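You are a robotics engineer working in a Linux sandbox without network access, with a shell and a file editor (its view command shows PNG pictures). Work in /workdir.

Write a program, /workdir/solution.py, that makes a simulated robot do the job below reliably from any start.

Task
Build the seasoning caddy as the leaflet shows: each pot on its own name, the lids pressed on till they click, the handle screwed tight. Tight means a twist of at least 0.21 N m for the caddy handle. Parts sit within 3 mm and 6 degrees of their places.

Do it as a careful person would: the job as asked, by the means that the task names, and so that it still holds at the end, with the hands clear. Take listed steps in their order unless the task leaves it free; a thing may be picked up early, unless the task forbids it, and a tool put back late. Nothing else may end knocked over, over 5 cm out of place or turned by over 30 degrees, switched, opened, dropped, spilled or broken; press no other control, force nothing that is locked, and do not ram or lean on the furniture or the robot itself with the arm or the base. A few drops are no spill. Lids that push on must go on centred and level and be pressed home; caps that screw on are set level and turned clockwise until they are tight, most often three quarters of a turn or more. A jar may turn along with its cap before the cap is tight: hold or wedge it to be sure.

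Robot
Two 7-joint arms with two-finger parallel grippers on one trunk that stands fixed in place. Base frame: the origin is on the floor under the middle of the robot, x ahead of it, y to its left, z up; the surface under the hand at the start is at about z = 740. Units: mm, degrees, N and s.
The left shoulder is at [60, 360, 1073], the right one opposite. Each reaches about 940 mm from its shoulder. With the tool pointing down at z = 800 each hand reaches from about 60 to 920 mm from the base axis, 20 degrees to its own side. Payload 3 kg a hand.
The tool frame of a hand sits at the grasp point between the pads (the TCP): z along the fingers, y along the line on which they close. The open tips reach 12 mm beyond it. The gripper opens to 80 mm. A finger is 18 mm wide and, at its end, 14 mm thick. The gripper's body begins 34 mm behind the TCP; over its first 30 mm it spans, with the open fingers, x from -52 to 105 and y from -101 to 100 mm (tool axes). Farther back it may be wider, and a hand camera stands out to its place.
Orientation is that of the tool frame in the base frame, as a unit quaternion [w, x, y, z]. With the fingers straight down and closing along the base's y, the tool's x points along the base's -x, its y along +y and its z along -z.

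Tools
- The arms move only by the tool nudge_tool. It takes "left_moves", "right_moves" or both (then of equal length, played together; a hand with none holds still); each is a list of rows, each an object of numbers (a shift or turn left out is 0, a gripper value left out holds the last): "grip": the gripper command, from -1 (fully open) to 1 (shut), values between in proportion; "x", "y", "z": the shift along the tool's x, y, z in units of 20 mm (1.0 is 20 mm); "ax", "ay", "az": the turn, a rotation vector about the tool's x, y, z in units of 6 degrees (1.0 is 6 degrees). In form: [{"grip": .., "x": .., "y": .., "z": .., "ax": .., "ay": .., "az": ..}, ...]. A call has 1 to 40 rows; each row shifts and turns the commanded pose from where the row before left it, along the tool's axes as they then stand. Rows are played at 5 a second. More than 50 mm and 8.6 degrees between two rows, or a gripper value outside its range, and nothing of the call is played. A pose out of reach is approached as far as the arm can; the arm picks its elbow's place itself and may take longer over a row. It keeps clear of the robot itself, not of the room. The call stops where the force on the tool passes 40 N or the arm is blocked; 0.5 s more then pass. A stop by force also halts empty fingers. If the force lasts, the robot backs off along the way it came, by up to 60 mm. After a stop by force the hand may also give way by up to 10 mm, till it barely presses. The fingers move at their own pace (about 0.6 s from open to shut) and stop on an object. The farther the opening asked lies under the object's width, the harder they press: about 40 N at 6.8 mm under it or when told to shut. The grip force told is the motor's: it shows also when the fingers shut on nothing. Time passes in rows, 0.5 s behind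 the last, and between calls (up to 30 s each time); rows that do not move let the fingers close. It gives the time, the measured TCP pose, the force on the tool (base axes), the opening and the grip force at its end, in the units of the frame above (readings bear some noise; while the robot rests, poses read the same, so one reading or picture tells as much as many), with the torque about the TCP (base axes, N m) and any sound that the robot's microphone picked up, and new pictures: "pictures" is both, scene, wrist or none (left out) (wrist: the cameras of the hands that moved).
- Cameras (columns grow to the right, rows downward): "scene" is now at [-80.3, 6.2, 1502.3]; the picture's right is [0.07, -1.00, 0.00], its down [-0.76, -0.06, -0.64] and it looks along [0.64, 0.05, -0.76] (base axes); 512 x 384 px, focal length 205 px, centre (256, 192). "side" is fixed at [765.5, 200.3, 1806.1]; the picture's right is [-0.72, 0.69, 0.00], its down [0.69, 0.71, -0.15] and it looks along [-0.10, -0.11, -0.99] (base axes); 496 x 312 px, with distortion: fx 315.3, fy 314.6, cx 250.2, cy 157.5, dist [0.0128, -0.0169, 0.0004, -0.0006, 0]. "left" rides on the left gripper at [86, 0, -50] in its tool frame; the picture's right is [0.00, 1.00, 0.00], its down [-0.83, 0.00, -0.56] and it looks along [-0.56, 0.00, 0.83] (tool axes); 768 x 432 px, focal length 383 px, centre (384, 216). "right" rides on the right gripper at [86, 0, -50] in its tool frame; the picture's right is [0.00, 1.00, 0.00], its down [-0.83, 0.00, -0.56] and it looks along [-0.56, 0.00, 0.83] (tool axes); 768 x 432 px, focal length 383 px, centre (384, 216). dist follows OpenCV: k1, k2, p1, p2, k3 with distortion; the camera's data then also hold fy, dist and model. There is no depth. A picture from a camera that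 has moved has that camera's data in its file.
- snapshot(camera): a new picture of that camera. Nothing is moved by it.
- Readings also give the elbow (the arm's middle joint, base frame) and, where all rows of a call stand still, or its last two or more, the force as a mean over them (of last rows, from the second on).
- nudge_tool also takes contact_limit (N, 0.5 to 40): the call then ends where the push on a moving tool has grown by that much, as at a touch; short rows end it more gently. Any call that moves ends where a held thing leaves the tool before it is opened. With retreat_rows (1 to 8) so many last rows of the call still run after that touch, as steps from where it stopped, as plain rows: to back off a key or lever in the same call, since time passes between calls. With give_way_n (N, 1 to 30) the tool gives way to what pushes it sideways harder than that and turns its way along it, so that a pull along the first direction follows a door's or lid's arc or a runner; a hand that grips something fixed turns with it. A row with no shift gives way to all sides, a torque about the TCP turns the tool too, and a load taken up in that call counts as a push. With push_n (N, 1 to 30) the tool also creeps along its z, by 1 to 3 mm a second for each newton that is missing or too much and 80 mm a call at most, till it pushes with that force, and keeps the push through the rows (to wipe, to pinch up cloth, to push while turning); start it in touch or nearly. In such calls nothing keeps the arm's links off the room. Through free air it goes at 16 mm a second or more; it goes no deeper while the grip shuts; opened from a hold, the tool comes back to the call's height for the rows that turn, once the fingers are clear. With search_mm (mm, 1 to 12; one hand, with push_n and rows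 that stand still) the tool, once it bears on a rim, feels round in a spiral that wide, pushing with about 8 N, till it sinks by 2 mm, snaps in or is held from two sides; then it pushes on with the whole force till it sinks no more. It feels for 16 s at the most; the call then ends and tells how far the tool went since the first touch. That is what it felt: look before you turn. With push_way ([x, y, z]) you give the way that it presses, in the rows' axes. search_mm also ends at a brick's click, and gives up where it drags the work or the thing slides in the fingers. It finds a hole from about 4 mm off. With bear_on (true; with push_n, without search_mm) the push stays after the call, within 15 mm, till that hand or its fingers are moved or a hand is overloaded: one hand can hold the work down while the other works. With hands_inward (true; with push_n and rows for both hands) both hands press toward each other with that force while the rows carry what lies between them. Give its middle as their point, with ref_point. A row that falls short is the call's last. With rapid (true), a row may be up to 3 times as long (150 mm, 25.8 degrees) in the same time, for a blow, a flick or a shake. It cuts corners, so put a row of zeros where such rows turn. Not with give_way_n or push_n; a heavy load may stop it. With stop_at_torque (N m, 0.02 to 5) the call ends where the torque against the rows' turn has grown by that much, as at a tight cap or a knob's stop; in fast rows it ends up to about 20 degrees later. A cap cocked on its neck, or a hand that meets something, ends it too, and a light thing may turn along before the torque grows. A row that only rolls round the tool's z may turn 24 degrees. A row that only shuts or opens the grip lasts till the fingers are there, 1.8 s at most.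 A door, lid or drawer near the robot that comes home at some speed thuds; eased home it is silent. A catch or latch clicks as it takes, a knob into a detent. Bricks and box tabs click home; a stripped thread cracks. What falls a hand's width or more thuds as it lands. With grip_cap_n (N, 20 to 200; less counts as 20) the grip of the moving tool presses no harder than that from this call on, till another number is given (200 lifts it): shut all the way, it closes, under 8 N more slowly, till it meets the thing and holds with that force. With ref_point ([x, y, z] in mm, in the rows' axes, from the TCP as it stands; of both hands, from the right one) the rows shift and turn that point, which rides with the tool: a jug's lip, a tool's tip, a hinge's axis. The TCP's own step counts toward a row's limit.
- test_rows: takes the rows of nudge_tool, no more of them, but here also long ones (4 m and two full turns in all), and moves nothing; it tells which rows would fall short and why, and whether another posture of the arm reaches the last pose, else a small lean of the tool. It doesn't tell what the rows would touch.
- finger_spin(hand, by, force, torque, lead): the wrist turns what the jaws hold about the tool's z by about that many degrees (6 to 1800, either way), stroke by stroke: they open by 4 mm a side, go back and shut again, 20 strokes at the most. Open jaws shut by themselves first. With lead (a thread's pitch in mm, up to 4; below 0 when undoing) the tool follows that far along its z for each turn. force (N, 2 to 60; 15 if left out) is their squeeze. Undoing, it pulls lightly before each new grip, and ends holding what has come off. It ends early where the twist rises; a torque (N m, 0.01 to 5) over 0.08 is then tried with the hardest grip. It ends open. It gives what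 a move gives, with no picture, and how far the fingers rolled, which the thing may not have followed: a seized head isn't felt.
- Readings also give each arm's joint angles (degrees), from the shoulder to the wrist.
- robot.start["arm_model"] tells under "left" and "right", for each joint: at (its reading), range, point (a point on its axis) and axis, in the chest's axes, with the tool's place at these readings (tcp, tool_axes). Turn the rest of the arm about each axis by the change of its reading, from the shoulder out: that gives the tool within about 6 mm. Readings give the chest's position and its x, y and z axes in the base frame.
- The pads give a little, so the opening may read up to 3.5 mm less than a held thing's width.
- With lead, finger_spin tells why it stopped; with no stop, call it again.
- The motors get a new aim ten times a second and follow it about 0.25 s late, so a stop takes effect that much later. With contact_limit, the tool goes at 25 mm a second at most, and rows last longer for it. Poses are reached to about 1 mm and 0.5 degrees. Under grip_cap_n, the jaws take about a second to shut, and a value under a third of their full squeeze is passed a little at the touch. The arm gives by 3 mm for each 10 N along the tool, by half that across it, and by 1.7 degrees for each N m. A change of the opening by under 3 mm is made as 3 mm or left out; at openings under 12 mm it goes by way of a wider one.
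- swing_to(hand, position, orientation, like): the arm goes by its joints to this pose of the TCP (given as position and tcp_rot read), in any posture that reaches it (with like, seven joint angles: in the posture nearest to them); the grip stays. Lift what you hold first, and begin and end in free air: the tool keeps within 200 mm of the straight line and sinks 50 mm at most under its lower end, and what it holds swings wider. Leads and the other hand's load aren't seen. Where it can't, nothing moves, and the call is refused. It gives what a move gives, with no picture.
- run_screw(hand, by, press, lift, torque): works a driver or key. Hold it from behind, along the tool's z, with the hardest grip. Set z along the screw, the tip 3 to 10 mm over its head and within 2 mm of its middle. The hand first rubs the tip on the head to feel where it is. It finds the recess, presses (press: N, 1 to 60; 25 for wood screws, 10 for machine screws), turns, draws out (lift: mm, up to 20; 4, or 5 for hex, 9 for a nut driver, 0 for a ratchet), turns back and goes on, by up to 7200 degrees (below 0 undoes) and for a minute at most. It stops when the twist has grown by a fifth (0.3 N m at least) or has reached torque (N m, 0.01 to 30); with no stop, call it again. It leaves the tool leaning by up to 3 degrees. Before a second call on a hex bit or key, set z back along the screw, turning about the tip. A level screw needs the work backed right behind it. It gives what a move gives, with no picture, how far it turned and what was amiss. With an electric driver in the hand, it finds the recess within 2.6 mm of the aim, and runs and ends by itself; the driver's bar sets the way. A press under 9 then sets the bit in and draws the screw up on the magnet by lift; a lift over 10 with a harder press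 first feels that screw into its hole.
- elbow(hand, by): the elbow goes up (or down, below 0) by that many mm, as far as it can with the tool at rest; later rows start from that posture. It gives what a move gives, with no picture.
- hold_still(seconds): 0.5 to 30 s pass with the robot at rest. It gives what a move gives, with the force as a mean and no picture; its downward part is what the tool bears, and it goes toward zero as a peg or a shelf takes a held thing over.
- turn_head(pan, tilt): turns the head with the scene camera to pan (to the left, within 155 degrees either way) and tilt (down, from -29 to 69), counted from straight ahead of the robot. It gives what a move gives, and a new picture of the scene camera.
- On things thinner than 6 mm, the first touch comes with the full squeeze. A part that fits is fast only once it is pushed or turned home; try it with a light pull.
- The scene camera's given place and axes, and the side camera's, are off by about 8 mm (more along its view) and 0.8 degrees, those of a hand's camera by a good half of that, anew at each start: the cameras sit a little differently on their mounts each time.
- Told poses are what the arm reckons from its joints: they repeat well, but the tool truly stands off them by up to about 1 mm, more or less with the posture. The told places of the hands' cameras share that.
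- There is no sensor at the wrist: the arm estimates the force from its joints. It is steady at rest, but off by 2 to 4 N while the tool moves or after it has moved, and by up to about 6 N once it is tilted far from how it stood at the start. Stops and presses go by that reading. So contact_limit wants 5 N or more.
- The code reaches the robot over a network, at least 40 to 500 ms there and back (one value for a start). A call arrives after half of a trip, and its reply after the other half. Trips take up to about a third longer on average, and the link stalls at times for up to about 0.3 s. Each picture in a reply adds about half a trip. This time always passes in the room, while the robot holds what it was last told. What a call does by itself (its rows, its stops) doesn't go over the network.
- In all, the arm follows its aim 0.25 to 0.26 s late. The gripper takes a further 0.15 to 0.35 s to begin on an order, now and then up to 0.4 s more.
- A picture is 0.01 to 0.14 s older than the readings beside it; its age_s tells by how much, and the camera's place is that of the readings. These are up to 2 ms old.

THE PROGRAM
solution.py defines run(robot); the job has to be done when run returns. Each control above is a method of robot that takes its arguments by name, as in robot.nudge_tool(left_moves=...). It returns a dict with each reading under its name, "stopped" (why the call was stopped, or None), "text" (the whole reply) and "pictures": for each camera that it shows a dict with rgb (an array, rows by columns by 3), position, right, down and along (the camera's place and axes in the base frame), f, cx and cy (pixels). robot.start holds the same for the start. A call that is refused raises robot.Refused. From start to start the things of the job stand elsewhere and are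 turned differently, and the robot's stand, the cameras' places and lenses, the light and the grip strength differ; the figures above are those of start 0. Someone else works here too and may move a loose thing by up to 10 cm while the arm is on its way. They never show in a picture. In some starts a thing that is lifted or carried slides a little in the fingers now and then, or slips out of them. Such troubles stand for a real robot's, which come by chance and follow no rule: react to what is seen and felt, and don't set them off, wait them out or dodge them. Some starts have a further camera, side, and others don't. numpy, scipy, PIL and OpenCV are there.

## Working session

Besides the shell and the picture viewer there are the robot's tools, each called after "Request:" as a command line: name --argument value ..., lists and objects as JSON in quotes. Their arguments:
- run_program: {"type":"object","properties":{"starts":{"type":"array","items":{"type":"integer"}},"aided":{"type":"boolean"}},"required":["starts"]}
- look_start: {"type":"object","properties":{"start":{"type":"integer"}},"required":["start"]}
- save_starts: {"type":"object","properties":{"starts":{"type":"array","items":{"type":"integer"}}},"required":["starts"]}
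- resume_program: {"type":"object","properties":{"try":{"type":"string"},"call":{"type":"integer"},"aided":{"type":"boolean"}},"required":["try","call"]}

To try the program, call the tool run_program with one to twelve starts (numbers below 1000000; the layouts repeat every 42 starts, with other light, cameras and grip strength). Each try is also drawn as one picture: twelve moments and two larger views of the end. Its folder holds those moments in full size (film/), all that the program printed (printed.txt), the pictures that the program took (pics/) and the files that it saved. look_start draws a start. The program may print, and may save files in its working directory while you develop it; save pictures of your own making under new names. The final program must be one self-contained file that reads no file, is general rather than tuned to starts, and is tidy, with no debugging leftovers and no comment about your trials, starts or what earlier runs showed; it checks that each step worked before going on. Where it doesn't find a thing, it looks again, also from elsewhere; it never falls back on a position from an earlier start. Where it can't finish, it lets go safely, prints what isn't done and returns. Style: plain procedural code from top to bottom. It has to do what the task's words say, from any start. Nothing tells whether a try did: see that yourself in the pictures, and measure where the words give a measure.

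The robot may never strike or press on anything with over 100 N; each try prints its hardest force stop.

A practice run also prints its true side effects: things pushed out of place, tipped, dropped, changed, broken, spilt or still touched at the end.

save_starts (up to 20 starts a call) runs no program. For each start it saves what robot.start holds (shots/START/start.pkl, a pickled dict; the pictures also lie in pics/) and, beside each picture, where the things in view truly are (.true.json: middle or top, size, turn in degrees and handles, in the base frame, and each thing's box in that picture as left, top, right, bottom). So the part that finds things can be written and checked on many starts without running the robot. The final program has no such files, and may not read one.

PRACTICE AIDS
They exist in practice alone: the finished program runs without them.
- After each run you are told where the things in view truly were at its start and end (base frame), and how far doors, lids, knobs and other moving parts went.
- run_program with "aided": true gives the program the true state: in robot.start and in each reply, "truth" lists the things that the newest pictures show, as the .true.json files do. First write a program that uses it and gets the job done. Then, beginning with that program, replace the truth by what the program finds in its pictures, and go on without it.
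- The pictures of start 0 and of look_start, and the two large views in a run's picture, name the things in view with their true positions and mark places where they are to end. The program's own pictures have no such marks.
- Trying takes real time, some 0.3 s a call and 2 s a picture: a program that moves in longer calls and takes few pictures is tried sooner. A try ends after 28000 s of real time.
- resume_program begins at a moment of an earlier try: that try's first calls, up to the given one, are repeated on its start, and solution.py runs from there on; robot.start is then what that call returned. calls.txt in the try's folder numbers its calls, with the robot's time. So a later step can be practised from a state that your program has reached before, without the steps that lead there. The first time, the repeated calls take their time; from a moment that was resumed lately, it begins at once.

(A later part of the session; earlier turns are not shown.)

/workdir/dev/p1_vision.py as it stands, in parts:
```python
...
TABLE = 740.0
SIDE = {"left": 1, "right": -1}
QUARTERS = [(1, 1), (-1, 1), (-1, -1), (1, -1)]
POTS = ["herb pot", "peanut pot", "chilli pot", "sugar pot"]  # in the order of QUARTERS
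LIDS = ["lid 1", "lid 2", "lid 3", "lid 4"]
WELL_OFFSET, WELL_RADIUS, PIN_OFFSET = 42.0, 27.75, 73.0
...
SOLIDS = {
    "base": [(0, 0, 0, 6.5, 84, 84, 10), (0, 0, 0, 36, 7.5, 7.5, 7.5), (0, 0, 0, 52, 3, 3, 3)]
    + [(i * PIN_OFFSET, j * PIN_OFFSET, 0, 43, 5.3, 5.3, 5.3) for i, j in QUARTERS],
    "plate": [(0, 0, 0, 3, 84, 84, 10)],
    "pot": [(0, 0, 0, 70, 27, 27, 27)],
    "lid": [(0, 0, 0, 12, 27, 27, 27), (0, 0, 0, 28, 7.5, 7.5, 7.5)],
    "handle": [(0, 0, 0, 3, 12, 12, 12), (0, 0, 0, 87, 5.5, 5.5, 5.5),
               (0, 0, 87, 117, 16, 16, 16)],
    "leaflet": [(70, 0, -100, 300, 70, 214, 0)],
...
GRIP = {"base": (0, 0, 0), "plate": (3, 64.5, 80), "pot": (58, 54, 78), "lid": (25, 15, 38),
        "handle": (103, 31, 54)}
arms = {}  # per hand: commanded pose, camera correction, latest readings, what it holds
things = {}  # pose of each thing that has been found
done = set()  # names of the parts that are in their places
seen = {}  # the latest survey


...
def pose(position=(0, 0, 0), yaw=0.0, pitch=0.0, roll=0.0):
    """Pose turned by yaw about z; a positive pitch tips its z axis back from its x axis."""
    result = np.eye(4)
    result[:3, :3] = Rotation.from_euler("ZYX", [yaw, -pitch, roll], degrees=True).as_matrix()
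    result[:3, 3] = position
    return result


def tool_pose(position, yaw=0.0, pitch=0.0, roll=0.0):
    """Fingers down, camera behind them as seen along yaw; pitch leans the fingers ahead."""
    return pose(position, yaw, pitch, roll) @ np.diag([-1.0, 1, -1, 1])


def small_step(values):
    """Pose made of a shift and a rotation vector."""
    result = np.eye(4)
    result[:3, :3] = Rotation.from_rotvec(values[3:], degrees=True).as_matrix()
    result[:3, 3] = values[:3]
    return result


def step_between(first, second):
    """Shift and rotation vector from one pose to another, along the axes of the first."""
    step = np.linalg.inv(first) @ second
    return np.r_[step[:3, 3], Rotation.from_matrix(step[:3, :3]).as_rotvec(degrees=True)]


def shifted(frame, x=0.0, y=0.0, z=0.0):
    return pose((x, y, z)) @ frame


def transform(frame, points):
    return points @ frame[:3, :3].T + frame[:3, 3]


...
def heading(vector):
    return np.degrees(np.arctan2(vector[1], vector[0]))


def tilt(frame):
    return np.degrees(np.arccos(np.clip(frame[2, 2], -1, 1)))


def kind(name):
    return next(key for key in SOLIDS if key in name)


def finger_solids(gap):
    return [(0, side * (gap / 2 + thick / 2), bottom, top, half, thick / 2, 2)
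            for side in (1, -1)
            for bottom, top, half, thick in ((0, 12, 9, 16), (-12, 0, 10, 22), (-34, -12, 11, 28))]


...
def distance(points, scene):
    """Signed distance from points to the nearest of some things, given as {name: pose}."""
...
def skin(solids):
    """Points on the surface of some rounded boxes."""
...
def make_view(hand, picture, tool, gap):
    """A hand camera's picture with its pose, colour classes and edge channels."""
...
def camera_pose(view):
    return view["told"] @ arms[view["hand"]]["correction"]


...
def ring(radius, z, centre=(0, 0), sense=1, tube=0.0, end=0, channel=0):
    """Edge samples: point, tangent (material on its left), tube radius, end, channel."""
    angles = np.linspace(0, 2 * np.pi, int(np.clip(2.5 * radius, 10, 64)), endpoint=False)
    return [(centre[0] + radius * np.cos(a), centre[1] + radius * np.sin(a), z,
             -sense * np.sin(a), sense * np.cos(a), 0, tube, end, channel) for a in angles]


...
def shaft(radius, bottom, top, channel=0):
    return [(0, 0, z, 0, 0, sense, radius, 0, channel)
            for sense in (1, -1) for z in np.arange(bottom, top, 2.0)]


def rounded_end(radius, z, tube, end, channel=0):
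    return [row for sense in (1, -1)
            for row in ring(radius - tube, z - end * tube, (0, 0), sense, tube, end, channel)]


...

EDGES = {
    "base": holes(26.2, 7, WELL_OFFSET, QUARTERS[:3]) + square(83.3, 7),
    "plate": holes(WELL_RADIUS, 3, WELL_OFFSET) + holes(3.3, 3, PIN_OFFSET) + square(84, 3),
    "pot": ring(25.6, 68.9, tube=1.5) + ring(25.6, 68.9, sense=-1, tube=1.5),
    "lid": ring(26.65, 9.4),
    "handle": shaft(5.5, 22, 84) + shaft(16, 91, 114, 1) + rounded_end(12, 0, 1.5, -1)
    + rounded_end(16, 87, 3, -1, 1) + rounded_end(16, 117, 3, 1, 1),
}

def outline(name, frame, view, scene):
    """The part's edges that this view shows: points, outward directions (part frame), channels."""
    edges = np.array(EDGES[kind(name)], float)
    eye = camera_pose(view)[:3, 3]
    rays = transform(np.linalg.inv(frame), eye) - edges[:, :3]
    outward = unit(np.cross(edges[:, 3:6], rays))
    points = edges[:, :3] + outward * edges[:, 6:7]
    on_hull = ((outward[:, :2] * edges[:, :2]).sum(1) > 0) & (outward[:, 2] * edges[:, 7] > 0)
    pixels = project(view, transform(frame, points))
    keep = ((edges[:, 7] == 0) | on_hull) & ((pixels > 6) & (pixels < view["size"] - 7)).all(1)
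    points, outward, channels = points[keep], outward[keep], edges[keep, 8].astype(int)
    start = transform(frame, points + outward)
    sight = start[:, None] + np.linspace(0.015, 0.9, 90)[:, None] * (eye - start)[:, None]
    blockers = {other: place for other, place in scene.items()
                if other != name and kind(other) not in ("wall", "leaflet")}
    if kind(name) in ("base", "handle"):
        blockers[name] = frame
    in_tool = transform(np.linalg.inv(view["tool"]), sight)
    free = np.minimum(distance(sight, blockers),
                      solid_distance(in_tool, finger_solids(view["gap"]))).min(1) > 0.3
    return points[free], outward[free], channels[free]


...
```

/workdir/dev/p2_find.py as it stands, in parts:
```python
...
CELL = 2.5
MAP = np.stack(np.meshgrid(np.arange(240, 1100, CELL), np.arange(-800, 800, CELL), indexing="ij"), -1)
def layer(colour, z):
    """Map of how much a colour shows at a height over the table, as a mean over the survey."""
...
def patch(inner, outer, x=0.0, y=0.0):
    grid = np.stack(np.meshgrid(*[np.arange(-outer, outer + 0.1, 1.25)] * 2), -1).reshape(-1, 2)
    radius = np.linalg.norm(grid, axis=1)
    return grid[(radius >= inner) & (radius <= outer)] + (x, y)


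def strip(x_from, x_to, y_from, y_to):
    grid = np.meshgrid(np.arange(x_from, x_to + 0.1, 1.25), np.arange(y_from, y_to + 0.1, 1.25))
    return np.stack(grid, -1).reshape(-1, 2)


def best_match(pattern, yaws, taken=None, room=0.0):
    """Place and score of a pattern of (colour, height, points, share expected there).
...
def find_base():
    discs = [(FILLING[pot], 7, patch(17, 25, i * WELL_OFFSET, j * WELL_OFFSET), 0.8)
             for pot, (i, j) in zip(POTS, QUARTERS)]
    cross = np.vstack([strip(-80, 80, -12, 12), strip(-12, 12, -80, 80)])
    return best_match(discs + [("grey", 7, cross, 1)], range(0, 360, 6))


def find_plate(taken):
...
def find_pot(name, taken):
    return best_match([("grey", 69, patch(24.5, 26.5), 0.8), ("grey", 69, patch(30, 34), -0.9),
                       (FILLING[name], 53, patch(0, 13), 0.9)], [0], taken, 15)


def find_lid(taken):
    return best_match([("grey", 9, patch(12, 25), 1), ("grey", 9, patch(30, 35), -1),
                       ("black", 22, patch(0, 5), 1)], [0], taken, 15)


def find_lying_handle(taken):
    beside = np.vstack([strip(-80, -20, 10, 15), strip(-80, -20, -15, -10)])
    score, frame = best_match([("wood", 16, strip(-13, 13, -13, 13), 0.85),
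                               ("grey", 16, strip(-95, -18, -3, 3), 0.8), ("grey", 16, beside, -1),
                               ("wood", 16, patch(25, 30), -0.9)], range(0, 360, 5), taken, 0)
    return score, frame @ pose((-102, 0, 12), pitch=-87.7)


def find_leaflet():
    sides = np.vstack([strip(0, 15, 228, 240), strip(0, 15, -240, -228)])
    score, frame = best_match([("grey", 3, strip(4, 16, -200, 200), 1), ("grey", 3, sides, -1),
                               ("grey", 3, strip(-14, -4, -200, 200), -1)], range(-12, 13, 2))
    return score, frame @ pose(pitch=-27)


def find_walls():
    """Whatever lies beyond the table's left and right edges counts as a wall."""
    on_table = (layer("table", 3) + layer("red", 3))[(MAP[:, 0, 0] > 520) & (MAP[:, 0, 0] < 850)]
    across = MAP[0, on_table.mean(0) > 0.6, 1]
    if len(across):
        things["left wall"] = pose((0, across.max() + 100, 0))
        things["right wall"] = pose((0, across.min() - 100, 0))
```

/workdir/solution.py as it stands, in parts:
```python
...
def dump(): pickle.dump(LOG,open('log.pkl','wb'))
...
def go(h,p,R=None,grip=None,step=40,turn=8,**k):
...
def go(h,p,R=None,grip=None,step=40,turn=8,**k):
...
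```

View /workdir/dev/m.png

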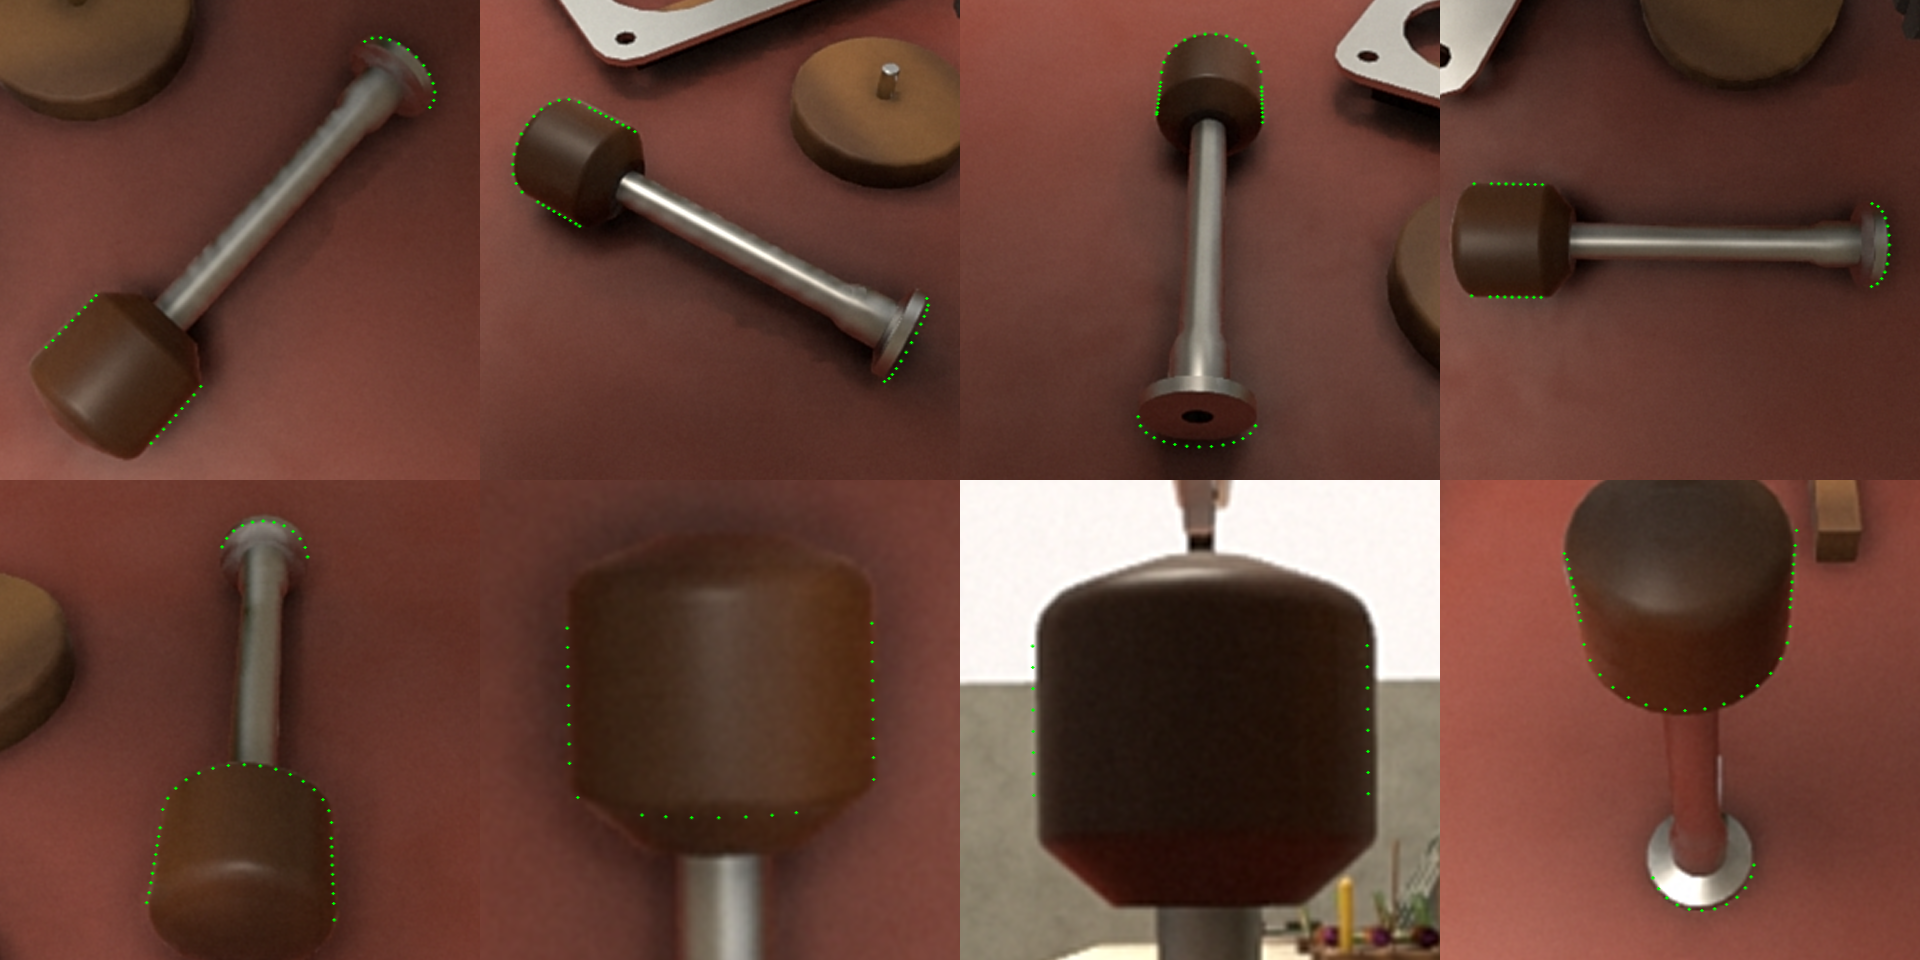

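```bash
cd /workdir; python3 - <<'E'
s=open('dev/p1_vision.py').read()
s=s.replace('''    "handle": shaft(5.5, 22, 84) + shaft(16, 91, 114, 1) + rounded_end(12, 0, 1.5, -1)
    + rounded_end(16, 87, 3, -1, 1) + rounded_end(16, 117, 3, 1, 1),
''','''    "handle": ring(12, 2) + KNOB + rounded_end(15.8, 91.5, 2, -1, 1),
    "lying handle": shaft(4.2, 22, 84) + KNOB + rounded_end(12, 0, 1.5, -1),
''').replace('EDGES = {','KNOB = shaft(15.8, 94, 111, 1) + rounded_end(15.8, 116, 5, 1, 1)\nEDGES = {')
s=s.replace('''    "handle": [(0, 0, 0, 3, 12, 12, 12), (0, 0, 0, 87, 5.5, 5.5, 5.5),
               (0, 0, 87, 117, 16, 16, 16)],''','''    "handle": [(0, 0, 0, 2, 12, 12, 12), (0, 0, 0, 115, 5, 5, 5), (0, 0, 92, 112, 16, 16, 16)],''')
s=s.replace('edges = np.array(EDGES[kind(name)], float)','edges = np.array(EDGES[("lying " if lying(frame) else "") + kind(name)], float)')
s=s.replace('start = transform(frame, points + outward)','start = transform(frame, points + 1.5 * outward)').replace(".min(1) > 0.3",".min(1) > 0")
s=s.replace('def kind(name)','''def lying(frame):
    return 50 < tilt(frame) < 130


def kind(name)''')
s=s.replace('''seen = {}  # the latest survey''','''seen = {}  # the latest survey
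link = {}  # the robot, its latest readings and the clicks it has heard''')
open('dev/p1_vision.py','w').write(s)
E
cat > dev/p3_motion.py <<'E'


# ---------------------------------------------------------------- moving

def command(control, **arguments):
    reply = getattr(link["robot"], control)(**arguments)
    link["readings"] = reply
    heard = str(reply.get("heard", ""))
    link["clicks"] += "snap" in heard or "click" in heard
    return reply


def reading(hand, name):
    return link["readings"][f"{hand}_{name}"]


def tool(hand):
    w, x, y, z = reading(hand, "tcp_rot")
    frame = pose(reading(hand, "position"))
    frame[:3, :3] = Rotation.from_quat([x, y, z, w]).as_matrix()
    return frame


def from_shoulder(hand, frame):
    """From the arm's shoulder to where the tool's axis meets the wrist."""
    return frame[:3, 3] - 207 * frame[:3, 2] - (60, 360 * SIDE[hand], 1073)


def stretch(hand, frame):
    """Distance from shoulder to wrist joint; the straight arm measures 719."""
    line = from_shoulder(hand, frame)
    along = line @ frame[:3, 2]
    return np.hypot(np.linalg.norm(line - along * frame[:3, 2]) - 88, along)


def coordinates(hand, frame):
    """x, y, z, yaw, pitch, roll of a tool pose, the yaw counted within the wrist's range."""
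    upright = Rotation.from_matrix(frame[:3, :3] @ np.diag([-1.0, 1, -1]))
    yaw, pitch, roll = upright.as_euler("ZYX", degrees=True)
    middle = heading(from_shoulder(hand, frame)) - 45 * SIDE[hand]
    return np.r_[frame[:3, 3], (yaw - middle + 180) % 360 - 180 + middle, -pitch, roll]


def path(hand, start, goal, stride, turn):
    """Tool poses from start to goal, at most stride mm and turn degrees apart."""
    first, last = coordinates(hand, start), coordinates(hand, goal)
    change = last - first
    count = int(max(np.linalg.norm(change[:3]) / stride, np.linalg.norm(change[3:]) / turn)) + 1
    return [tool_pose(place[:3], *place[3:]) for place in np.linspace(first, last, count + 1)]


def rows_along(poses):
    steps = [step_between(*pair) / (20, 20, 20, 6, 6, 6) for pair in zip(poses, poses[1:])]
    return [dict(zip(("x", "y", "z", "ax", "ay", "az"), step.tolist())) for step in steps]


def move(hand, goal, stride=35.0, turn=7.5, **limits):
    """Take the tool straight to a pose. Gives the reason if it was stopped on the way."""
    arm = arms[hand]
    rows = rows_along(path(hand, arm["aim"], goal, stride, turn))
    for first in range(0, len(rows), 40):
        stopped = command("nudge_tool", **{hand + "_moves": rows[first:first + 40]}, **limits)["stopped"]
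        if stopped:
            arm["aim"] = tool(hand)
            return stopped
    miss = step_between(goal, tool(hand))
    arm["aim"] = goal @ small_step(miss * (0.4 if np.linalg.norm(miss[:3]) < 2 else 1))
    return None


def move_exactly(hand, goal):
    for _ in range(3):
        move(hand, goal, 20)
        miss = step_between(goal, tool(hand))
        if np.linalg.norm(miss[:3]) < 0.35 and np.linalg.norm(miss[3:]) < 0.15:
            break


def rise(hand, by, stride=15.0):
    move(hand, shifted(arms[hand]["aim"], z=by), stride)


def set_fingers(hand, opening, **limits):
    command("nudge_tool", **{hand + "_moves": [{"grip": 1 - opening / 40}]}, **limits)
    return reading(hand, "finger_gap")


def hand_points(opening, held=None):
    """Surface points of the hand, and of a part (name, pose) that it holds, in the tool frame."""
    points = [PALM, skin(finger_solids(opening))]
    if held:
        points.append(transform(held[1], skin(SOLIDS[kind(held[0])])))
    return np.vstack(points)


def others(*names):
    return {name: frame for name, frame in things.items() if name not in names}


def travel(hand, goal):
    """Go to a pose high enough to pass over everything, the other arm parked."""
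    arm = arms[hand]
    if not arm.get("parking"):
        park("left" if hand == "right" else "right")
    arm["parked"] = False
    points = hand_points(reading(hand, "finger_gap"), arm["held"])
    scene = others(arm["held"][0]) if arm["held"] else things
    start = arm["aim"]
    way = path(hand, start, goal, 25, 12)
    lowest = min((points @ frame[2, :3]).min() for frame in way)
    height = max(start[2, 3], goal[2, 3], TABLE + 84 - lowest)
    swept = np.vstack([transform(shifted(frame, z=-frame[2, 3]), points) for frame in way])
    scene = {name: frame for name, frame in scene.items() if kind(name) != "wall"}
    while height < 1120 and distance(swept + (0, 0, height), scene).min() < 9:
        height += 10
    stride = 25 if arm["held"] else 40
    for waypoint in (shifted(start, z=height - start[2, 3]), shifted(goal, z=height - goal[2, 3]), goal):
        if abs(step_between(arm["aim"], waypoint)).max() > 1.5 and move(hand, waypoint, stride):
            return False
    return True


def park(hand):
    arm = arms[hand]
    if not arm.get("parked"):
        arm["parking"] = True
        travel(hand, tool_pose((400, 400 * SIDE[hand], 1075), 0, -10))
        arm["parking"], arm["parked"] = False, True


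def look(hand):
    picture = link["robot"].snapshot(camera=hand)["pictures"][hand]
    return make_view(hand, picture, tool(hand), reading(hand, "finger_gap"))


PALM = skin(SOLIDS["palm"])


# ---------------------------------------------------------------- planning

LEANS = {"plate": (0, 8, 16), "pot": (0, 10, 20, 30), "lid": (0, 10, 20), "handle": (0, 6, 12)}


def grasp(name, spin, pitch):
    """The tool's pose in the frame of a part that it holds."""
    return tool_pose((0, 0, GRIP[kind(name)][0]), spin, pitch)


def above_table(frame):
    """The tool pose, raised if the finger tips would be under the table's top."""
    tips = transform(frame, np.array([[x, y, 12] for x in (-8, 8) for y in (-30, 30)]))
    return shifted(frame, z=max(0.0, TABLE - tips[:, 2].min()))


def posture_cost(hand, frame):
    """How awkward a tool pose is for an arm; infinite if it is out of its range."""
    lean = 180 - tilt(frame)
    reach = stretch(hand, frame)
    twist = coordinates(hand, frame)[3] - heading(from_shoulder(hand, frame))
    if (lean > 62 or not 225 < reach < 712 or abs(twist + 45 * SIDE[hand]) > 142
            or frame[1, 3] * SIDE[hand] < -240):
        return np.inf
    return lean / 2 + lean ** 2 / 60 + max(0, reach - 670) ** 2 / 60 + abs(twist) / 30


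def hand_places(hand, name, frame, pitch, opening):
    """The best spins, with their costs, at which the hand has room on a part at a pose."""
    if name == "plate":
        spins = range(45, 360, 90)
    elif tilt(frame) > 20:
        spins = heading(frame[2, :2]) + np.array([0, 180])
    else:
        spins = range(0, 360, 15)
    poses = {spin: above_table(frame @ grasp(name, spin, pitch)) for spin in spins}
    ranked = sorted((posture_cost(hand, poses[spin]), spin) for spin in spins)
    points, places = hand_points(opening), []
    scene = {other: place for other, place in others(name).items()
             if kind(other) in ("wall", "leaflet")
             or np.linalg.norm(place[:2, 3] - frame[:2, 3]) < 330}
    for cost, spin in ranked:
        if cost == np.inf or sum(place[0] <= cost for place in places) >= 3:
            break
        placed = transform(poses[spin], points)
        room = min(distance(placed, scene).min(), placed[:len(PALM), 2].min() - TABLE - 14)
        if room > 1.5:
            places.append((cost + max(0, 12 - room) ** 2 / 4, spin))
    return sorted(places)[:3]


def carries(name, source, target, leans):
    """Ways to carry a part, cheapest first: cost, hand, pitch, spin at source, spin at target."""
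    _, width, opening = GRIP[kind(name)]
    ways = []
    for hand in SIDE:
        for pitch in {sign * lean for lean in leans for sign in (1, -1)}:
            picks = hand_places(hand, name, source, pitch, opening)
            drops = hand_places(hand, name, target, pitch, width + 10) if picks else []
            ways += [(pick[0] + drop[0], hand, pitch, pick[1], drop[1])
                     for pick in picks for drop in drops]
    return sorted(ways)


def arm_can_follow(name, source, target, way):
    _, hand, pitch, pick_spin, drop_spin = way
    pick = above_table(source @ grasp(name, pick_spin, pitch))
    drop = above_table(target @ grasp(name, drop_spin, pitch))
    high = [shifted(frame, z=max(80, TABLE + 170 - frame[2, 3])) for frame in (pick, drop)]
    poses = [arms[hand]["aim"]]
    for goal in (high[0], pick, high[0], high[1], drop):
        poses += path(hand, poses[-1], goal, 200, 30)[1:]
    reply = link["robot"].test_rows(**{hand + "_moves": rows_along(poses)[:40]})
    return not any("fall short" in key for key in reply)


def choose_carry(name, source, target, leans):
    for way in carries(name, source, target, leans)[:8]:
        if arm_can_follow(name, source, target, way):
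            return way
    return None


def free_spots(name, size):
    """Places on the bare table with this much room around them, the handiest first."""
    bare = (layer("table", 3) + layer("red", 3) > 0.6).astype(np.uint8)
    room = cv2.distanceTransform(bare, cv2.DIST_L2, 5)[::12, ::12].ravel() * CELL
    spots = MAP[::12, ::12].reshape(-1, 2)
    points = np.c_[spots, np.full(len(spots), TABLE + 3)]
    room = np.minimum(room, distance(points, others(name))) - size
    detour = sum(np.linalg.norm(spots - things[end][:2, 3], axis=1) for end in (name, "base"))
    cost = detour / 4 + abs(spots[:, 0] - 520) / 2 + abs(spots[:, 1]) / 3 + 2 * (50 - room).clip(0)
    return [spots[index] for index in np.argsort(cost) if room[index] > 10]


def choose_set_down(name, target):
    """A carry to a place on the table from where the part can go on to its target."""
    source = things[name]
    leans = (0, 10, 20, 30)
    size = {"plate": 120, "pot": 45, "lid": 35, "handle": 35}[kind(name)]
    tipped = lying(source)
    for spot in free_spots(name, size)[:40]:
        place = pose((*spot, TABLE), heading(spot) + 45 if name == "plate" else 0)
        if target is None or carries(name, place, target, LEANS[kind(name)]):
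            way = choose_carry(name, source, place, (42, 50, 58) if tipped else leans)
            if way:
                return place, way
    return choose_lay_down(name) if tipped else None


def choose_lay_down(name):
    """A carry that leaves a lying part lying, its top toward an arm."""
    source = things[name]
    length = GRIP[kind(name)][0]
    axis_height = 12 if name == "handle" else 27
    for spot in free_spots(name, length * 0.7 + 15)[:20]:
        toward = heading((60, 360 * np.sign(spot[1] or 1)) - spot)
        place = pose((*spot, TABLE), toward) @ pose((-length / 2, 0, axis_height),
                                                    pitch=-87.7 if name == "handle" else -90)
        way = choose_carry(name, source, place, (60, 75, 90, 105, 120))
        if way:
            return place, way
    return None
E
cat > dev/p4_steps.py <<'E'


# ---------------------------------------------------------------- looking around

FLAT = (8, 8, 0.05, 0.02, 0.02, 4)  # spread of a square part that stands level
ROUND = (8, 8, 0.3, 0.05, 0.05, 0.01)
FOUND = 0.68


def seat(name):
    """Where a part belongs in the caddy."""
    if name in POTS + LIDS:
        i, j = QUARTERS[(POTS + LIDS).index(name) % 4]
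        offset = (i * WELL_OFFSET, j * WELL_OFFSET, 7 if name in POTS else 70)
    else:
        offset = (0, 0, 36 if name == "plate" else 39)
    return things["base"] @ pose(offset)


def move_caddy(base):
    change = base @ np.linalg.inv(things["base"])
    for name in done | {"base"}:
        things[name] = change @ things[name]


def photograph_table(variant):
    """Pictures of the whole table from both hands; each variant takes them from other places."""
    dx, dy = ((0, 0), (-55, 50), (25, -55))[variant % 3]
    views = []
    for hand in sorted(SIDE, key=lambda hand: bool(arms[hand].get("parked"))):
        set_fingers(hand, 80)
        for x, y, pitch in ((470, 90, -10), (680, 110, 0), (700, 380, 0), (420, 360, -10)):
            travel(hand, tool_pose((x + dx, (y + dy) * SIDE[hand], 1075), 0, pitch))
            views.append(look(hand))
    seen.update(views=views, pixels={}, layers={}, count=seen.get("count", 0) + 1)


def find_loose_parts():
    for name in ["plate", "handle"] + POTS + LIDS:
        if name not in done:
            things.pop(name, None)
    for name in ["plate"] + POTS + LIDS + ["handle"]:
        if name in done:
            continue
        if name == "plate":
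            score, frame = find_plate(dict(things))
        elif name in POTS:
            score, frame = find_pot(name, dict(things))
        elif name in LIDS:
            score, frame = find_lid(dict(things))
        else:
            score, frame = max(find_lying_handle(others("plate")), find_standing_handle(dict(things)),
                               key=lambda match: match[0])
        if score > FOUND:
            things[name] = frame


def survey():
    photograph_table(seen.get("count", 0))
    if "plate" in done:
        score, frame = find_caddy(things["base"])
    else:
        score, frame = find_base()
    if score > 0.55 and abs(step_between(things["base"], frame)).max() > 6:
        move_caddy(frame)
    find_loose_parts()


def calibrate(hand):
    """Learn how the camera sits on the hand from pictures of the base taken all around."""
    shoulder = np.array([60, 360 * SIDE[hand]])
    line = things["base"][:2, 3] - shoulder
    span = np.linalg.norm(line)
    sightings = []
    for reach, z, turn in ((min(span - 110, 680), 930, 0), (min(span, 730), 905, 80),
                           (min(span, 730), 905, 0), (min(span, 730), 905, -80)):
        travel(hand, tool_pose((*(shoulder + line / span * reach), z), heading(line) + turn))
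        view = look(hand)
        frame, quality = measure("base", things["base"], [view], things, (8, 8, 8, 2, 2, 4), 16)
        if quality > 0.7:
            sightings.append((view["told"], np.linalg.inv(camera_pose(view)) @ frame))
    if len(sightings) < 3:
        return False

    def base_at(values):
        return things["base"] @ pose((values[6], values[7], 0), values[8])

    def residuals(values):
        misses = [step_between(base_at(values), told @ small_step(values[:6]) @ sighting)
                  for told, sighting in sightings]
        return np.r_[values[:6] / (20, 20, 20, 2, 2, 2), (np.array(misses) * (1, 1, 1, 2, 2, 3)).ravel()]

    fit = least_squares(residuals, np.zeros(9))
    if abs(fit.fun[6:]).max() > 2:
        return False
    arms[hand]["correction"] = small_step(fit.x[:6])
    things["base"] = base_at(fit.x)
    return True


def get_bearings():
    """Find the base, the leaflet and the walls, calibrate both cameras, find the parts."""
    waiting = ["right", "left"]
    for variant in range(4):
        photograph_table(variant)
        find_walls()
        score, frame = find_leaflet()
        if score > 0.6:
            things["leaflet"] = frame
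        score, frame = find_base()
        if score > 0.55:
            things["base"] = frame
            waiting = [hand for hand in waiting if not calibrate(hand)]
        if not waiting:
            seen.update(pixels={}, layers={})
            find_loose_parts()
            return True
    return False


def locate_caddy(view):
    name = "plate" if "plate" in done else "base"
    frame, quality = measure(name, things[name], [view], things, FLAT)
    if quality > 0.45:
        shift = step_between(things[name], frame)
        move_caddy(things[name] @ pose((*shift[:2], 0), shift[5]) @ np.linalg.inv(things[name])
                   @ things["base"])
    return quality > 0.45


# ---------------------------------------------------------------- picking and setting down

def holding(hand):
    name = arms[hand]["held"][0]
    return abs(reading(hand, "finger_gap") - GRIP[kind(name)][1]) < 4


def viewpoint(name, frame):
    """Tool pose over a grasp from which the hand's camera shows the part."""
    lowest = transform(frame, hand_points(80))[:, 2].min()
    return shifted(frame, z=max(125 if name == "plate" else 75, TABLE + 86 - lowest))


def locate(hand, name, hold):
    """Measure a loose part from above its grasp. False if it isn't where it was."""
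    for _ in range(3):
        over = viewpoint(name, things[name] @ hold)
        if not travel(hand, over):
            return False
        views, spread = [look(hand)], ROUND
        if lying(things[name]):
            sideways = over[:3, 1] * -np.sign(over[:3, 1] @ from_shoulder(hand, over))
            travel(hand, shifted(over, *(sideways * 80 + (0, 0, 10))))
            views, spread = views + [look(hand)], (4, 8, 8, 4, 5, 0.01)
        elif name == "plate":
            spread = (8, 8, 8, 6, 6, 4)
        frame, quality = measure(name, things[name], views, things, spread)
        if quality < 0.6:
            return False
        moved = np.linalg.norm(frame[:3, 3] - things[name][:3, 3])
        things[name] = frame
        if moved < 12:
            return True
    return False


def pick(name, way):
    _, hand, pitch, spin, _ = way
    _, width, opening = GRIP[kind(name)]
    if name != "plate":
        things[name], spin = things[name] @ pose(yaw=spin), 0
    hold = grasp(name, spin, pitch)
    set_fingers(hand, opening, grip_cap_n=200)
    if not locate(hand, name, hold):
        return False
    wanted = things[name] @ hold
    goal = above_table(wanted)
    top = arms[hand]["aim"][2, 3] - goal[2, 3]
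    move_exactly(hand, shifted(goal, z=top))
    on_table = goal[2, 3] > wanted[2, 3] - 1
    move(hand, shifted(goal, z=8), 5, contact_limit=7)
    if tool(hand)[2, 3] < goal[2, 3] + 10:
        touched = move(hand, shifted(goal, z=-2.5 * (goal[2, 3] > wanted[2, 3])), 1.2, contact_limit=5)
        if touched:
            rise(hand, 1)
    short = tool(hand)[2, 3] - wanted[2, 3]
    if tool(hand)[2, 3] < goal[2, 3] + 7:
        set_fingers(hand, 0)
        arms[hand]["held"] = name, np.linalg.inv(shifted(wanted, z=short)) @ things[name]
        if holding(hand):
            rise(hand, 30, 5)
        if holding(hand):
            return True
    let_go(hand, opening)
    return False


def let_go(hand, opening):
    """Open the fingers and draw back upward."""
    if arms[hand]["held"]:
        name, held = arms[hand]["held"]
        things[name] = tool(hand) @ held
    arms[hand]["held"] = None
    set_fingers(hand, opening)
    rise(hand, 45, 8)


def tool_for(hand, name, place, spin):
    """Tool pose that puts the held part at a place, with the hand turned by spin on it."""
    held = arms[hand]["held"][1]
    own_spin = heading(np.linalg.inv(held)[:3, 1]) - 90
    turn = 90 * round((spin - own_spin) / 90) if name == "plate" else spin - own_spin
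    return place @ pose(yaw=turn) @ np.linalg.inv(held)


def lower(hand, goal, start, spare=2.0):
    """Feel the way down from start mm over a pose; gives the height left to go."""
    move_exactly(hand, shifted(goal, z=start))
    move(hand, shifted(goal, z=-spare), 2, contact_limit=6)
    return tool(hand)[2, 3] - goal[2, 3]


def set_down(name, place, way):
    hand = way[1]
    goal = tool_for(hand, name, place, way[4])
    travel(hand, shifted(goal, z=25))
    if holding(hand):
        lower(hand, above_table(goal), 18, 8)
        rise(hand, 1)
        set_fingers(hand, GRIP[kind(name)][1] + 4)
    placed = holding_before = True
    let_go(hand, min(80, GRIP[kind(name)][1] + 16))
    things[name] = place
    return placed


# ---------------------------------------------------------------- assembling

# Per part: height of the look before, height where feeling starts, height at which it is in.
ENTRY = {"plate": (85, 21, 2.0), "pot": (110, 39, 8.0), "lid": (60, 16, 4.0), "handle": (75, 22, 8.0)}


def measure_held(hand, view):
    name, held = arms[hand]["held"]
    spread = {"plate": (2, 2, 3, 2, 2, 1), "handle": (1, 0.3, 2, 0.4, 3, 0.01)}.get(
        kind(name), (1, 0.3, 2, 0.1, 0.5, 0.01))
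    frame, quality = measure(name, view["tool"] @ held, [view], {}, spread, 4)
    if quality > 0.6 and name == "handle":
        arms[hand]["held"] = name, np.linalg.inv(view["tool"]) @ frame
    things[name] = view["tool"] @ arms[hand]["held"][1]


def insert(name, way):
    """Bring the held part into its place in the caddy. The hand keeps hold of it."""
    hand, spin = way[1], way[4]
    view_height, start, inside = ENTRY[kind(name)]
    measure_held(hand, look(hand))
    for nudge in ((0, 0), (1.6, 0), (-1.6, 0), (0, 1.6), (0, -1.6)):
        over = shifted(tool_for(hand, name, seat(name), spin), z=view_height)
        if nudge == (0, 0):
            travel(hand, over)
        else:
            move(hand, over, 8)
        if not holding(hand):
            return False
        view = look(hand)
        measure_held(hand, view)
        if not locate_caddy(view):
            return False
        place = seat(name)
        if name in LIDS:
            pot = POTS[LIDS.index(name)]
            rim, quality = measure(pot, things[pot], [view], things, (0.6, 0.6, 0.3, 0.05, 0.05, 0.01), 1.5)
            if quality > 0.6:
                place[:2, 3] = rim[:2, 3]
        goal = tool_for(hand, name, place, spin)
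        goal = shifted(goal, *(goal[:2, :2] @ nudge))
        if lower(hand, goal, start, 0.5 if name == "handle" else 3) < inside:
            return holding(hand)
    move(hand, over, 8)
    return False


def press_home(hand, clicks):
    """Press a lid step by step till it clicks."""
    level = arms[hand]["aim"].copy()
    for _ in range(16):
        if link["clicks"] > clicks or reading(hand, "contact_force")[2] > 37:
            break
        rows = rows_along([shifted(level, z=-z) for z in (0, 0.5, 1, 1.5)])
        if command("nudge_tool", **{hand + "_moves": rows})["stopped"]:
            break
    for _ in range(4):
        push = reading(hand, "contact_force")[2]
        if push < 6:
            break
        command("nudge_tool", **{hand + "_moves": rows_along(
            [shifted(level, z=z) for z in np.linspace(0, 0.33 * (push - 2), 5)])})
    arms[hand]["aim"] = tool(hand)
    return link["clicks"] > clicks


def screw_tight(hand, pitch):
    """Turn the handle clockwise, stroke by stroke, till the wrist feels it tight."""
    handle = tool(hand) @ arms[hand]["held"][1]
    knob = np.r_[things["base"][:2, 3], handle[2, 3] + GRIP["handle"][0]]
    middle = heading(from_shoulder(hand, tool(hand))) - (180 * SIDE[hand] if pitch < 0 else 0)
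    sweep = 30 if pitch else 80
    middle -= 0 if pitch else 30 * SIDE[hand]
    turned = 0.0
    for _ in range(int(2400 / (2 * sweep))):
        set_fingers(hand, 42)
        move(hand, tool_pose(knob, middle + sweep, pitch), turn=7.5 if pitch else 8)
        move_exactly(hand, tool_pose(knob, middle + sweep, pitch))
        set_fingers(hand, 0, grip_cap_n=22)
        if not holding(hand):
            return False
        knob[2] -= 2 * sweep / 360
        tight = move(hand, tool_pose(knob, middle - sweep, pitch), turn=6, stop_at_torque=0.25)
        turned += middle + sweep - coordinates(hand, tool(hand))[3]
        if tight:
            break
    set_fingers(hand, 42)
    move_exactly(hand, tool_pose(knob, middle + 25, pitch))
    set_fingers(hand, 0, grip_cap_n=24)
    tight = move(hand, tool_pose(knob, middle, pitch), turn=0.7, stop_at_torque=0.32)
    yaw = coordinates(hand, tool(hand))[3]
    move(hand, tool_pose(knob, yaw - 15, pitch), turn=0.7)
    return bool(tight)


def in_place(hand, name):
    """Look at a part that has been let go: does it sit where it belongs?"""
    rise(hand, 50 if name == "plate" else 30)
    view = look(hand)
    if name == "plate":
        frame, quality = measure(name, seat(name), [view], {}, (5, 5, 5, 3, 3, 2))
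        return quality > 0.5 and tilt(frame) < 1.5 and abs(frame[2, 3] - seat(name)[2, 3]) < 2
    locate_caddy(view)
    frame, quality = measure(name, seat(name), [view], things, (3, 3, 3, 0.3, 0.3, 0.01), 3)
    return True


def put_aside(name, way):
    """Set a part that is still in the hand down on the table."""
    hand, pitch = way[1:3]
    for spot in free_spots(name, 120 if name == "plate" else 40):
        place = pose((*spot, TABLE))
        spins = hand_places(hand, name, place, pitch, GRIP[kind(name)][1] + 16)
        if spins:
            return set_down(name, place, (*way[:4], spins[0][1]))


def clear_handle_from(name):
    """Lay the handle elsewhere if it rests on a part."""
    if name == "handle" or "handle" not in things or not lying(things["handle"]):
        return True
    axis = transform(things["handle"], np.c_[np.zeros((20, 2)), np.linspace(0, 117, 20)])
    axis[:, 2] = things[name][2, 3] + 2
    if distance(axis, {name: things[name]}).min() > 8:
        return True
    choice = choose_lay_down("handle")
    return bool(choice) and pick("handle", choice[1]) and set_down("handle", *choice)


def fit_part(name):
    """One go at putting a part in its place; gives whether the picture of the table still holds."""
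    if name not in things or not clear_handle_from(name):
        return False
    way = choose_carry(name, things[name], seat(name), LEANS[kind(name)])
    if not way:
        choice = choose_set_down(name, seat(name))
        return bool(choice) and pick(name, choice[1]) and set_down(name, *choice)
    if not pick(name, way):
        return False
    hand, clicks = way[1], link["clicks"]
    if not insert(name, way):
        if holding(hand):
            put_aside(name, way)
        else:
            let_go(hand, 80)
        return False
    fast = True
    if name in LIDS:
        fast = press_home(hand, clicks)
    elif name == "handle":
        fast = screw_tight(hand, way[2])
    else:
        rise(hand, 1)
    let_go(hand, GRIP[kind(name)][1] + 11)
    if in_place(hand, name) and fast:
        things[name] = seat(name)
        done.add(name)
    return name in done


def take_handiest_lid(name):
    """The lids are all alike: give this name to the loose one that is easiest to bring over."""
    def cost(lid):
        return min([way[0] for way in carries(lid, things[lid], seat(name), LEANS["lid"])] + [1e3])

    loose = [lid for lid in LIDS if lid in things and lid not in done]
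    if loose:
        best = min(loose, key=cost)
        frame, former = things.pop(best), things.pop(name, None)
        things[name] = frame
        if former is not None:
            things[best] = former


def assemble():
    for step in (["plate"], POTS, LIDS, ["handle"]):
        for name in sorted(step, key=lambda name: -seat(name)[0, 3]):
            for _ in range(6):
                if name in LIDS:
                    take_handiest_lid(name)
                if not fit_part(name):
                    survey()
                if name in done:
                    break
        if not done.issuperset(step):
            return


def run(robot):
    for record in (arms, things, done, seen):
        record.clear()
    link.update(robot=robot, readings=robot.start, clicks=0)
    for hand in SIDE:
        arms[hand] = {"aim": tool(hand), "correction": np.eye(4), "held": None}
    if get_bearings():
        assemble()
    for hand in SIDE:
        park(hand)
    missing = [name for name in ["plate"] + POTS + LIDS + ["handle"] if name not in done]
    print("Not in place: " + ", ".join(missing) if missing else "The caddy is built.")
E
cat >> dev/p2_find.py <<'E'


def find_standing_handle(taken):
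    return best_match([("wood", 110, patch(0, 14), 0.7), ("wood", 98, patch(0, 14), 0.8),
                       ("wood", 104, patch(30, 36), -0.9), ("grey", 3, patch(8, 11), 0.5)],
                      [0], taken, 10)


def find_caddy(former):
    """The base with the plate on it, turned about as it was."""
    sheet = strip(-81, 81, -81, 81)
    sheet = sheet[np.linalg.norm(abs(sheet) - WELL_OFFSET, axis=1) > 30]
    around = strip(-100, 100, -100, 100)
    around = around[abs(around).max(1) > 88]
    return best_match([("grey", 39, sheet, 0.9), ("grey", 39, around, -0.8)],
                      heading(former[:2, 0]) + np.arange(-40, 41, 5))
E
cat > dev/hooks.py <<'E'


# ================================================================ debugging hooks
import pickle as _pk, time as _tm, traceback as _tb
np.set_printoptions(precision=1, suppress=True, linewidth=220)
_LOG = []; _depth = [0]; _T = {}
def _p(*a): print(f"{link['readings'].get('time_s', 0):6.0f}", ' ' * _depth[0], *a)
def _fmt(a):
    if isinstance(a, np.ndarray) and a.shape == (4, 4): return f"<{a[:3,3]} y{heading(a[:2,0]):.1f} t{tilt(a):.1f}>"
    if isinstance(a, (tuple, list)): return '(' + ' '.join(_fmt(x) for x in a[:6]) + ')'
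    if isinstance(a, dict): return '{}'
    if isinstance(a, (float, np.floating)): return f'{a:.2f}'
    return str(a)
def _wrap(n, enter=True):
    f = globals()[n]
    def g(*a, **k):
        if enter: _p('>', n, *map(_fmt, a))
        _depth[0] += 1
        try: r = f(*a, **k)
        finally: _depth[0] -= 1
        _p('<', n, *([] if enter else map(_fmt, a[:1])), '=', _fmt(r)); return r
    globals()[n] = g
for _n in 'survey fit_part pick insert set_down press_home screw_tight put_aside'.split():
    if _n in globals(): _wrap(_n)
for _n in 'calibrate lower in_place locate choose_carry choose_set_down choose_lay_down find_base find_plate find_pot find_lid find_lying_handle find_standing_handle find_leaflet find_caddy find_lying_pot'.split():
    if _n in globals(): _wrap(_n, False)
def _truth(name, near):
    k = {'plate': 'well plate'}.get(name, 'lid' if 'lid' in name else name.split()[0])
    c = [t for t in _T.get('now') or [] if k in t['name']]
    return min(c, key=lambda t: np.linalg.norm(np.array(t['centre']) - near)) if c else None
_measure = measure
def measure(name, guess, views, scene, spread, *a, **k):
    T, q = _measure(name, guess, views, scene, spread, *a, **k)
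    c = transform(T, np.array([0, 0, {'base': 26, 'plate': 1.5, 'pot': 35, 'lid': 14, 'handle': 58.5}[kind(name)]]))
    t = _truth(name, c); h = views[0]['hand']; held = arms[h]['held'] and arms[h]['held'][0] == name
    _p('measure', 'HELD' if held else '', name, f"#{views[0]['id']} q{q:.2f} step", step_between(guess, T), 'at', c, f'tilt {tilt(T):.1f}',
       *(['truth-est', t['centre'] - c, 'tilt', t['tilt']] if t else []))
    _LOG.append(dict(type='measure', name=name, guess=guess, views=[v['id'] for v in views], scene=dict(scene), spread=spread, args=a, kw=k, T=T, q=q, held=bool(held), truth=t, corr=arms[h]['correction']))
    return T, q
_VIEWS = []
def look(hand):
    r = link['robot'].snapshot(camera=hand); p = r['pictures'][hand]; _T['now'] = r.get('truth')
    v = make_view(hand, p, tool(hand), reading(hand, 'finger_gap')); v['id'] = len(_VIEWS)
    _VIEWS.append(dict(hand=hand, picture={k: (cv2.imencode('.jpg', x, [1, 97, cv2.IMWRITE_JPEG_SAMPLING_FACTOR, cv2.IMWRITE_JPEG_SAMPLING_FACTOR_444])[1] if k == 'rgb' else x) for k, x in p.items()}, tool=v['tool'], gap=v['gap'], truth=r.get('truth'), table=arms[hand]['table colour'], things=dict(things), done=set(done), held=arms[hand]['held'], corr=arms[hand]['correction']))
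    if arms[hand]['held']:
        n, H = arms[hand]['held']; c = transform(v['tool'] @ H, np.array([0, 0, {'plate': 1.5, 'pot': 35, 'lid': 14, 'handle': 58.5}[kind(n)]])); t = _truth(n, c)
        if t: _p('inhand truth-model (tool axes)', v['tool'][:3, :3].T @ (t['centre'] - c), 'tilt', t['tilt'])
    return v
_command = command; _N = [0]
def command(control, **a):
    r = _command(control, **a); h = 'left' if 'left_moves' in a else 'right'
    rows = a.get(h + '_moves', [{}])
    extra = {k: v for k, v in r.items() if not k.startswith(('left_', 'right_', 'time', 'chest', 'head ', 'left joints', 'right joints', 'text', 'pictures', 'truth', 'stopped'))}
    if r['stopped'] or extra or 'grip' in rows[0] or len(a) > 1 or abs(r[h + '_contact_force'][2]) > 6:
        _p('  .', h[0], len(rows), rows[0].get('grip', ''), {k: v for k, v in a.items() if 'moves' not in k} or '', np.array(r[h + '_position']), 'F', r[h + '_contact_force'], 'M', r[h + '_moment'][2], 'gap', r[h + '_finger_gap'], r[h + '_finger_force'], (r['stopped'] or '')[:150], extra or '')
    return r
_follow = arm_can_follow
def arm_can_follow(*a):
    r = _follow(*a)
    if not r: _p('cannot follow', _fmt(a[3]))
    return r
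_run = run
def run(robot):
    t = _tm.process_time()
    try: _run(robot)
    except Exception: print(_tb.format_exc())
    _pk.dump(dict(log=_LOG, views=_VIEWS), open('dbg.pkl', 'wb'))
    print('cpu', round(_tm.process_time() - t), 'views', len(_VIEWS), 'time', link['readings']['time_s'], 'done', len(done))
E
cat > dev/build.sh <<'E'
#!/bin/bash
cd /workdir; cat dev/p[0-9]_*.py > solution.py; [ "$1" = final ] || cat dev/hooks.py >> solution.py
python3 -c "import solution" && wc -l solution.py
E
chmod +x dev/build.sh; dev/build.sh; grep -rn "would fall\|heard" runs/*/printed.txt | head -8 | cut -c1-400; df -h /workdir | tail -1
```

```text
1203 solution.py
runs/009_start36/printed.txt:8:push 25 t 115.7 [555.1 -50.7 834.9] F [-1.9, 3.4, 23.7] M [-0.14, 0.33, 0.13] gap 14.9 31.1  ['heard: snap']
runs/010_start36/printed.txt:1:{'stopped': None, 'right hand would fall short': 'row 1 (row 1: the arm is stretched; short by 41.0 mm and 0.0 degrees; no clear posture reaches the last pose from here)', 'pictures': {}}
runs/010_start36/printed.txt:2:{'stopped': None, 'right hand would fall short': 'row 1 (row 1: joint 2, 5 at its end (1 is at the shoulder); short by 15.0 mm and 5.0 degrees; another posture of the arm reaches the last pose)', 'pictures': {}}
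/dev/vda        252G  2.1G   80G   3% /
```

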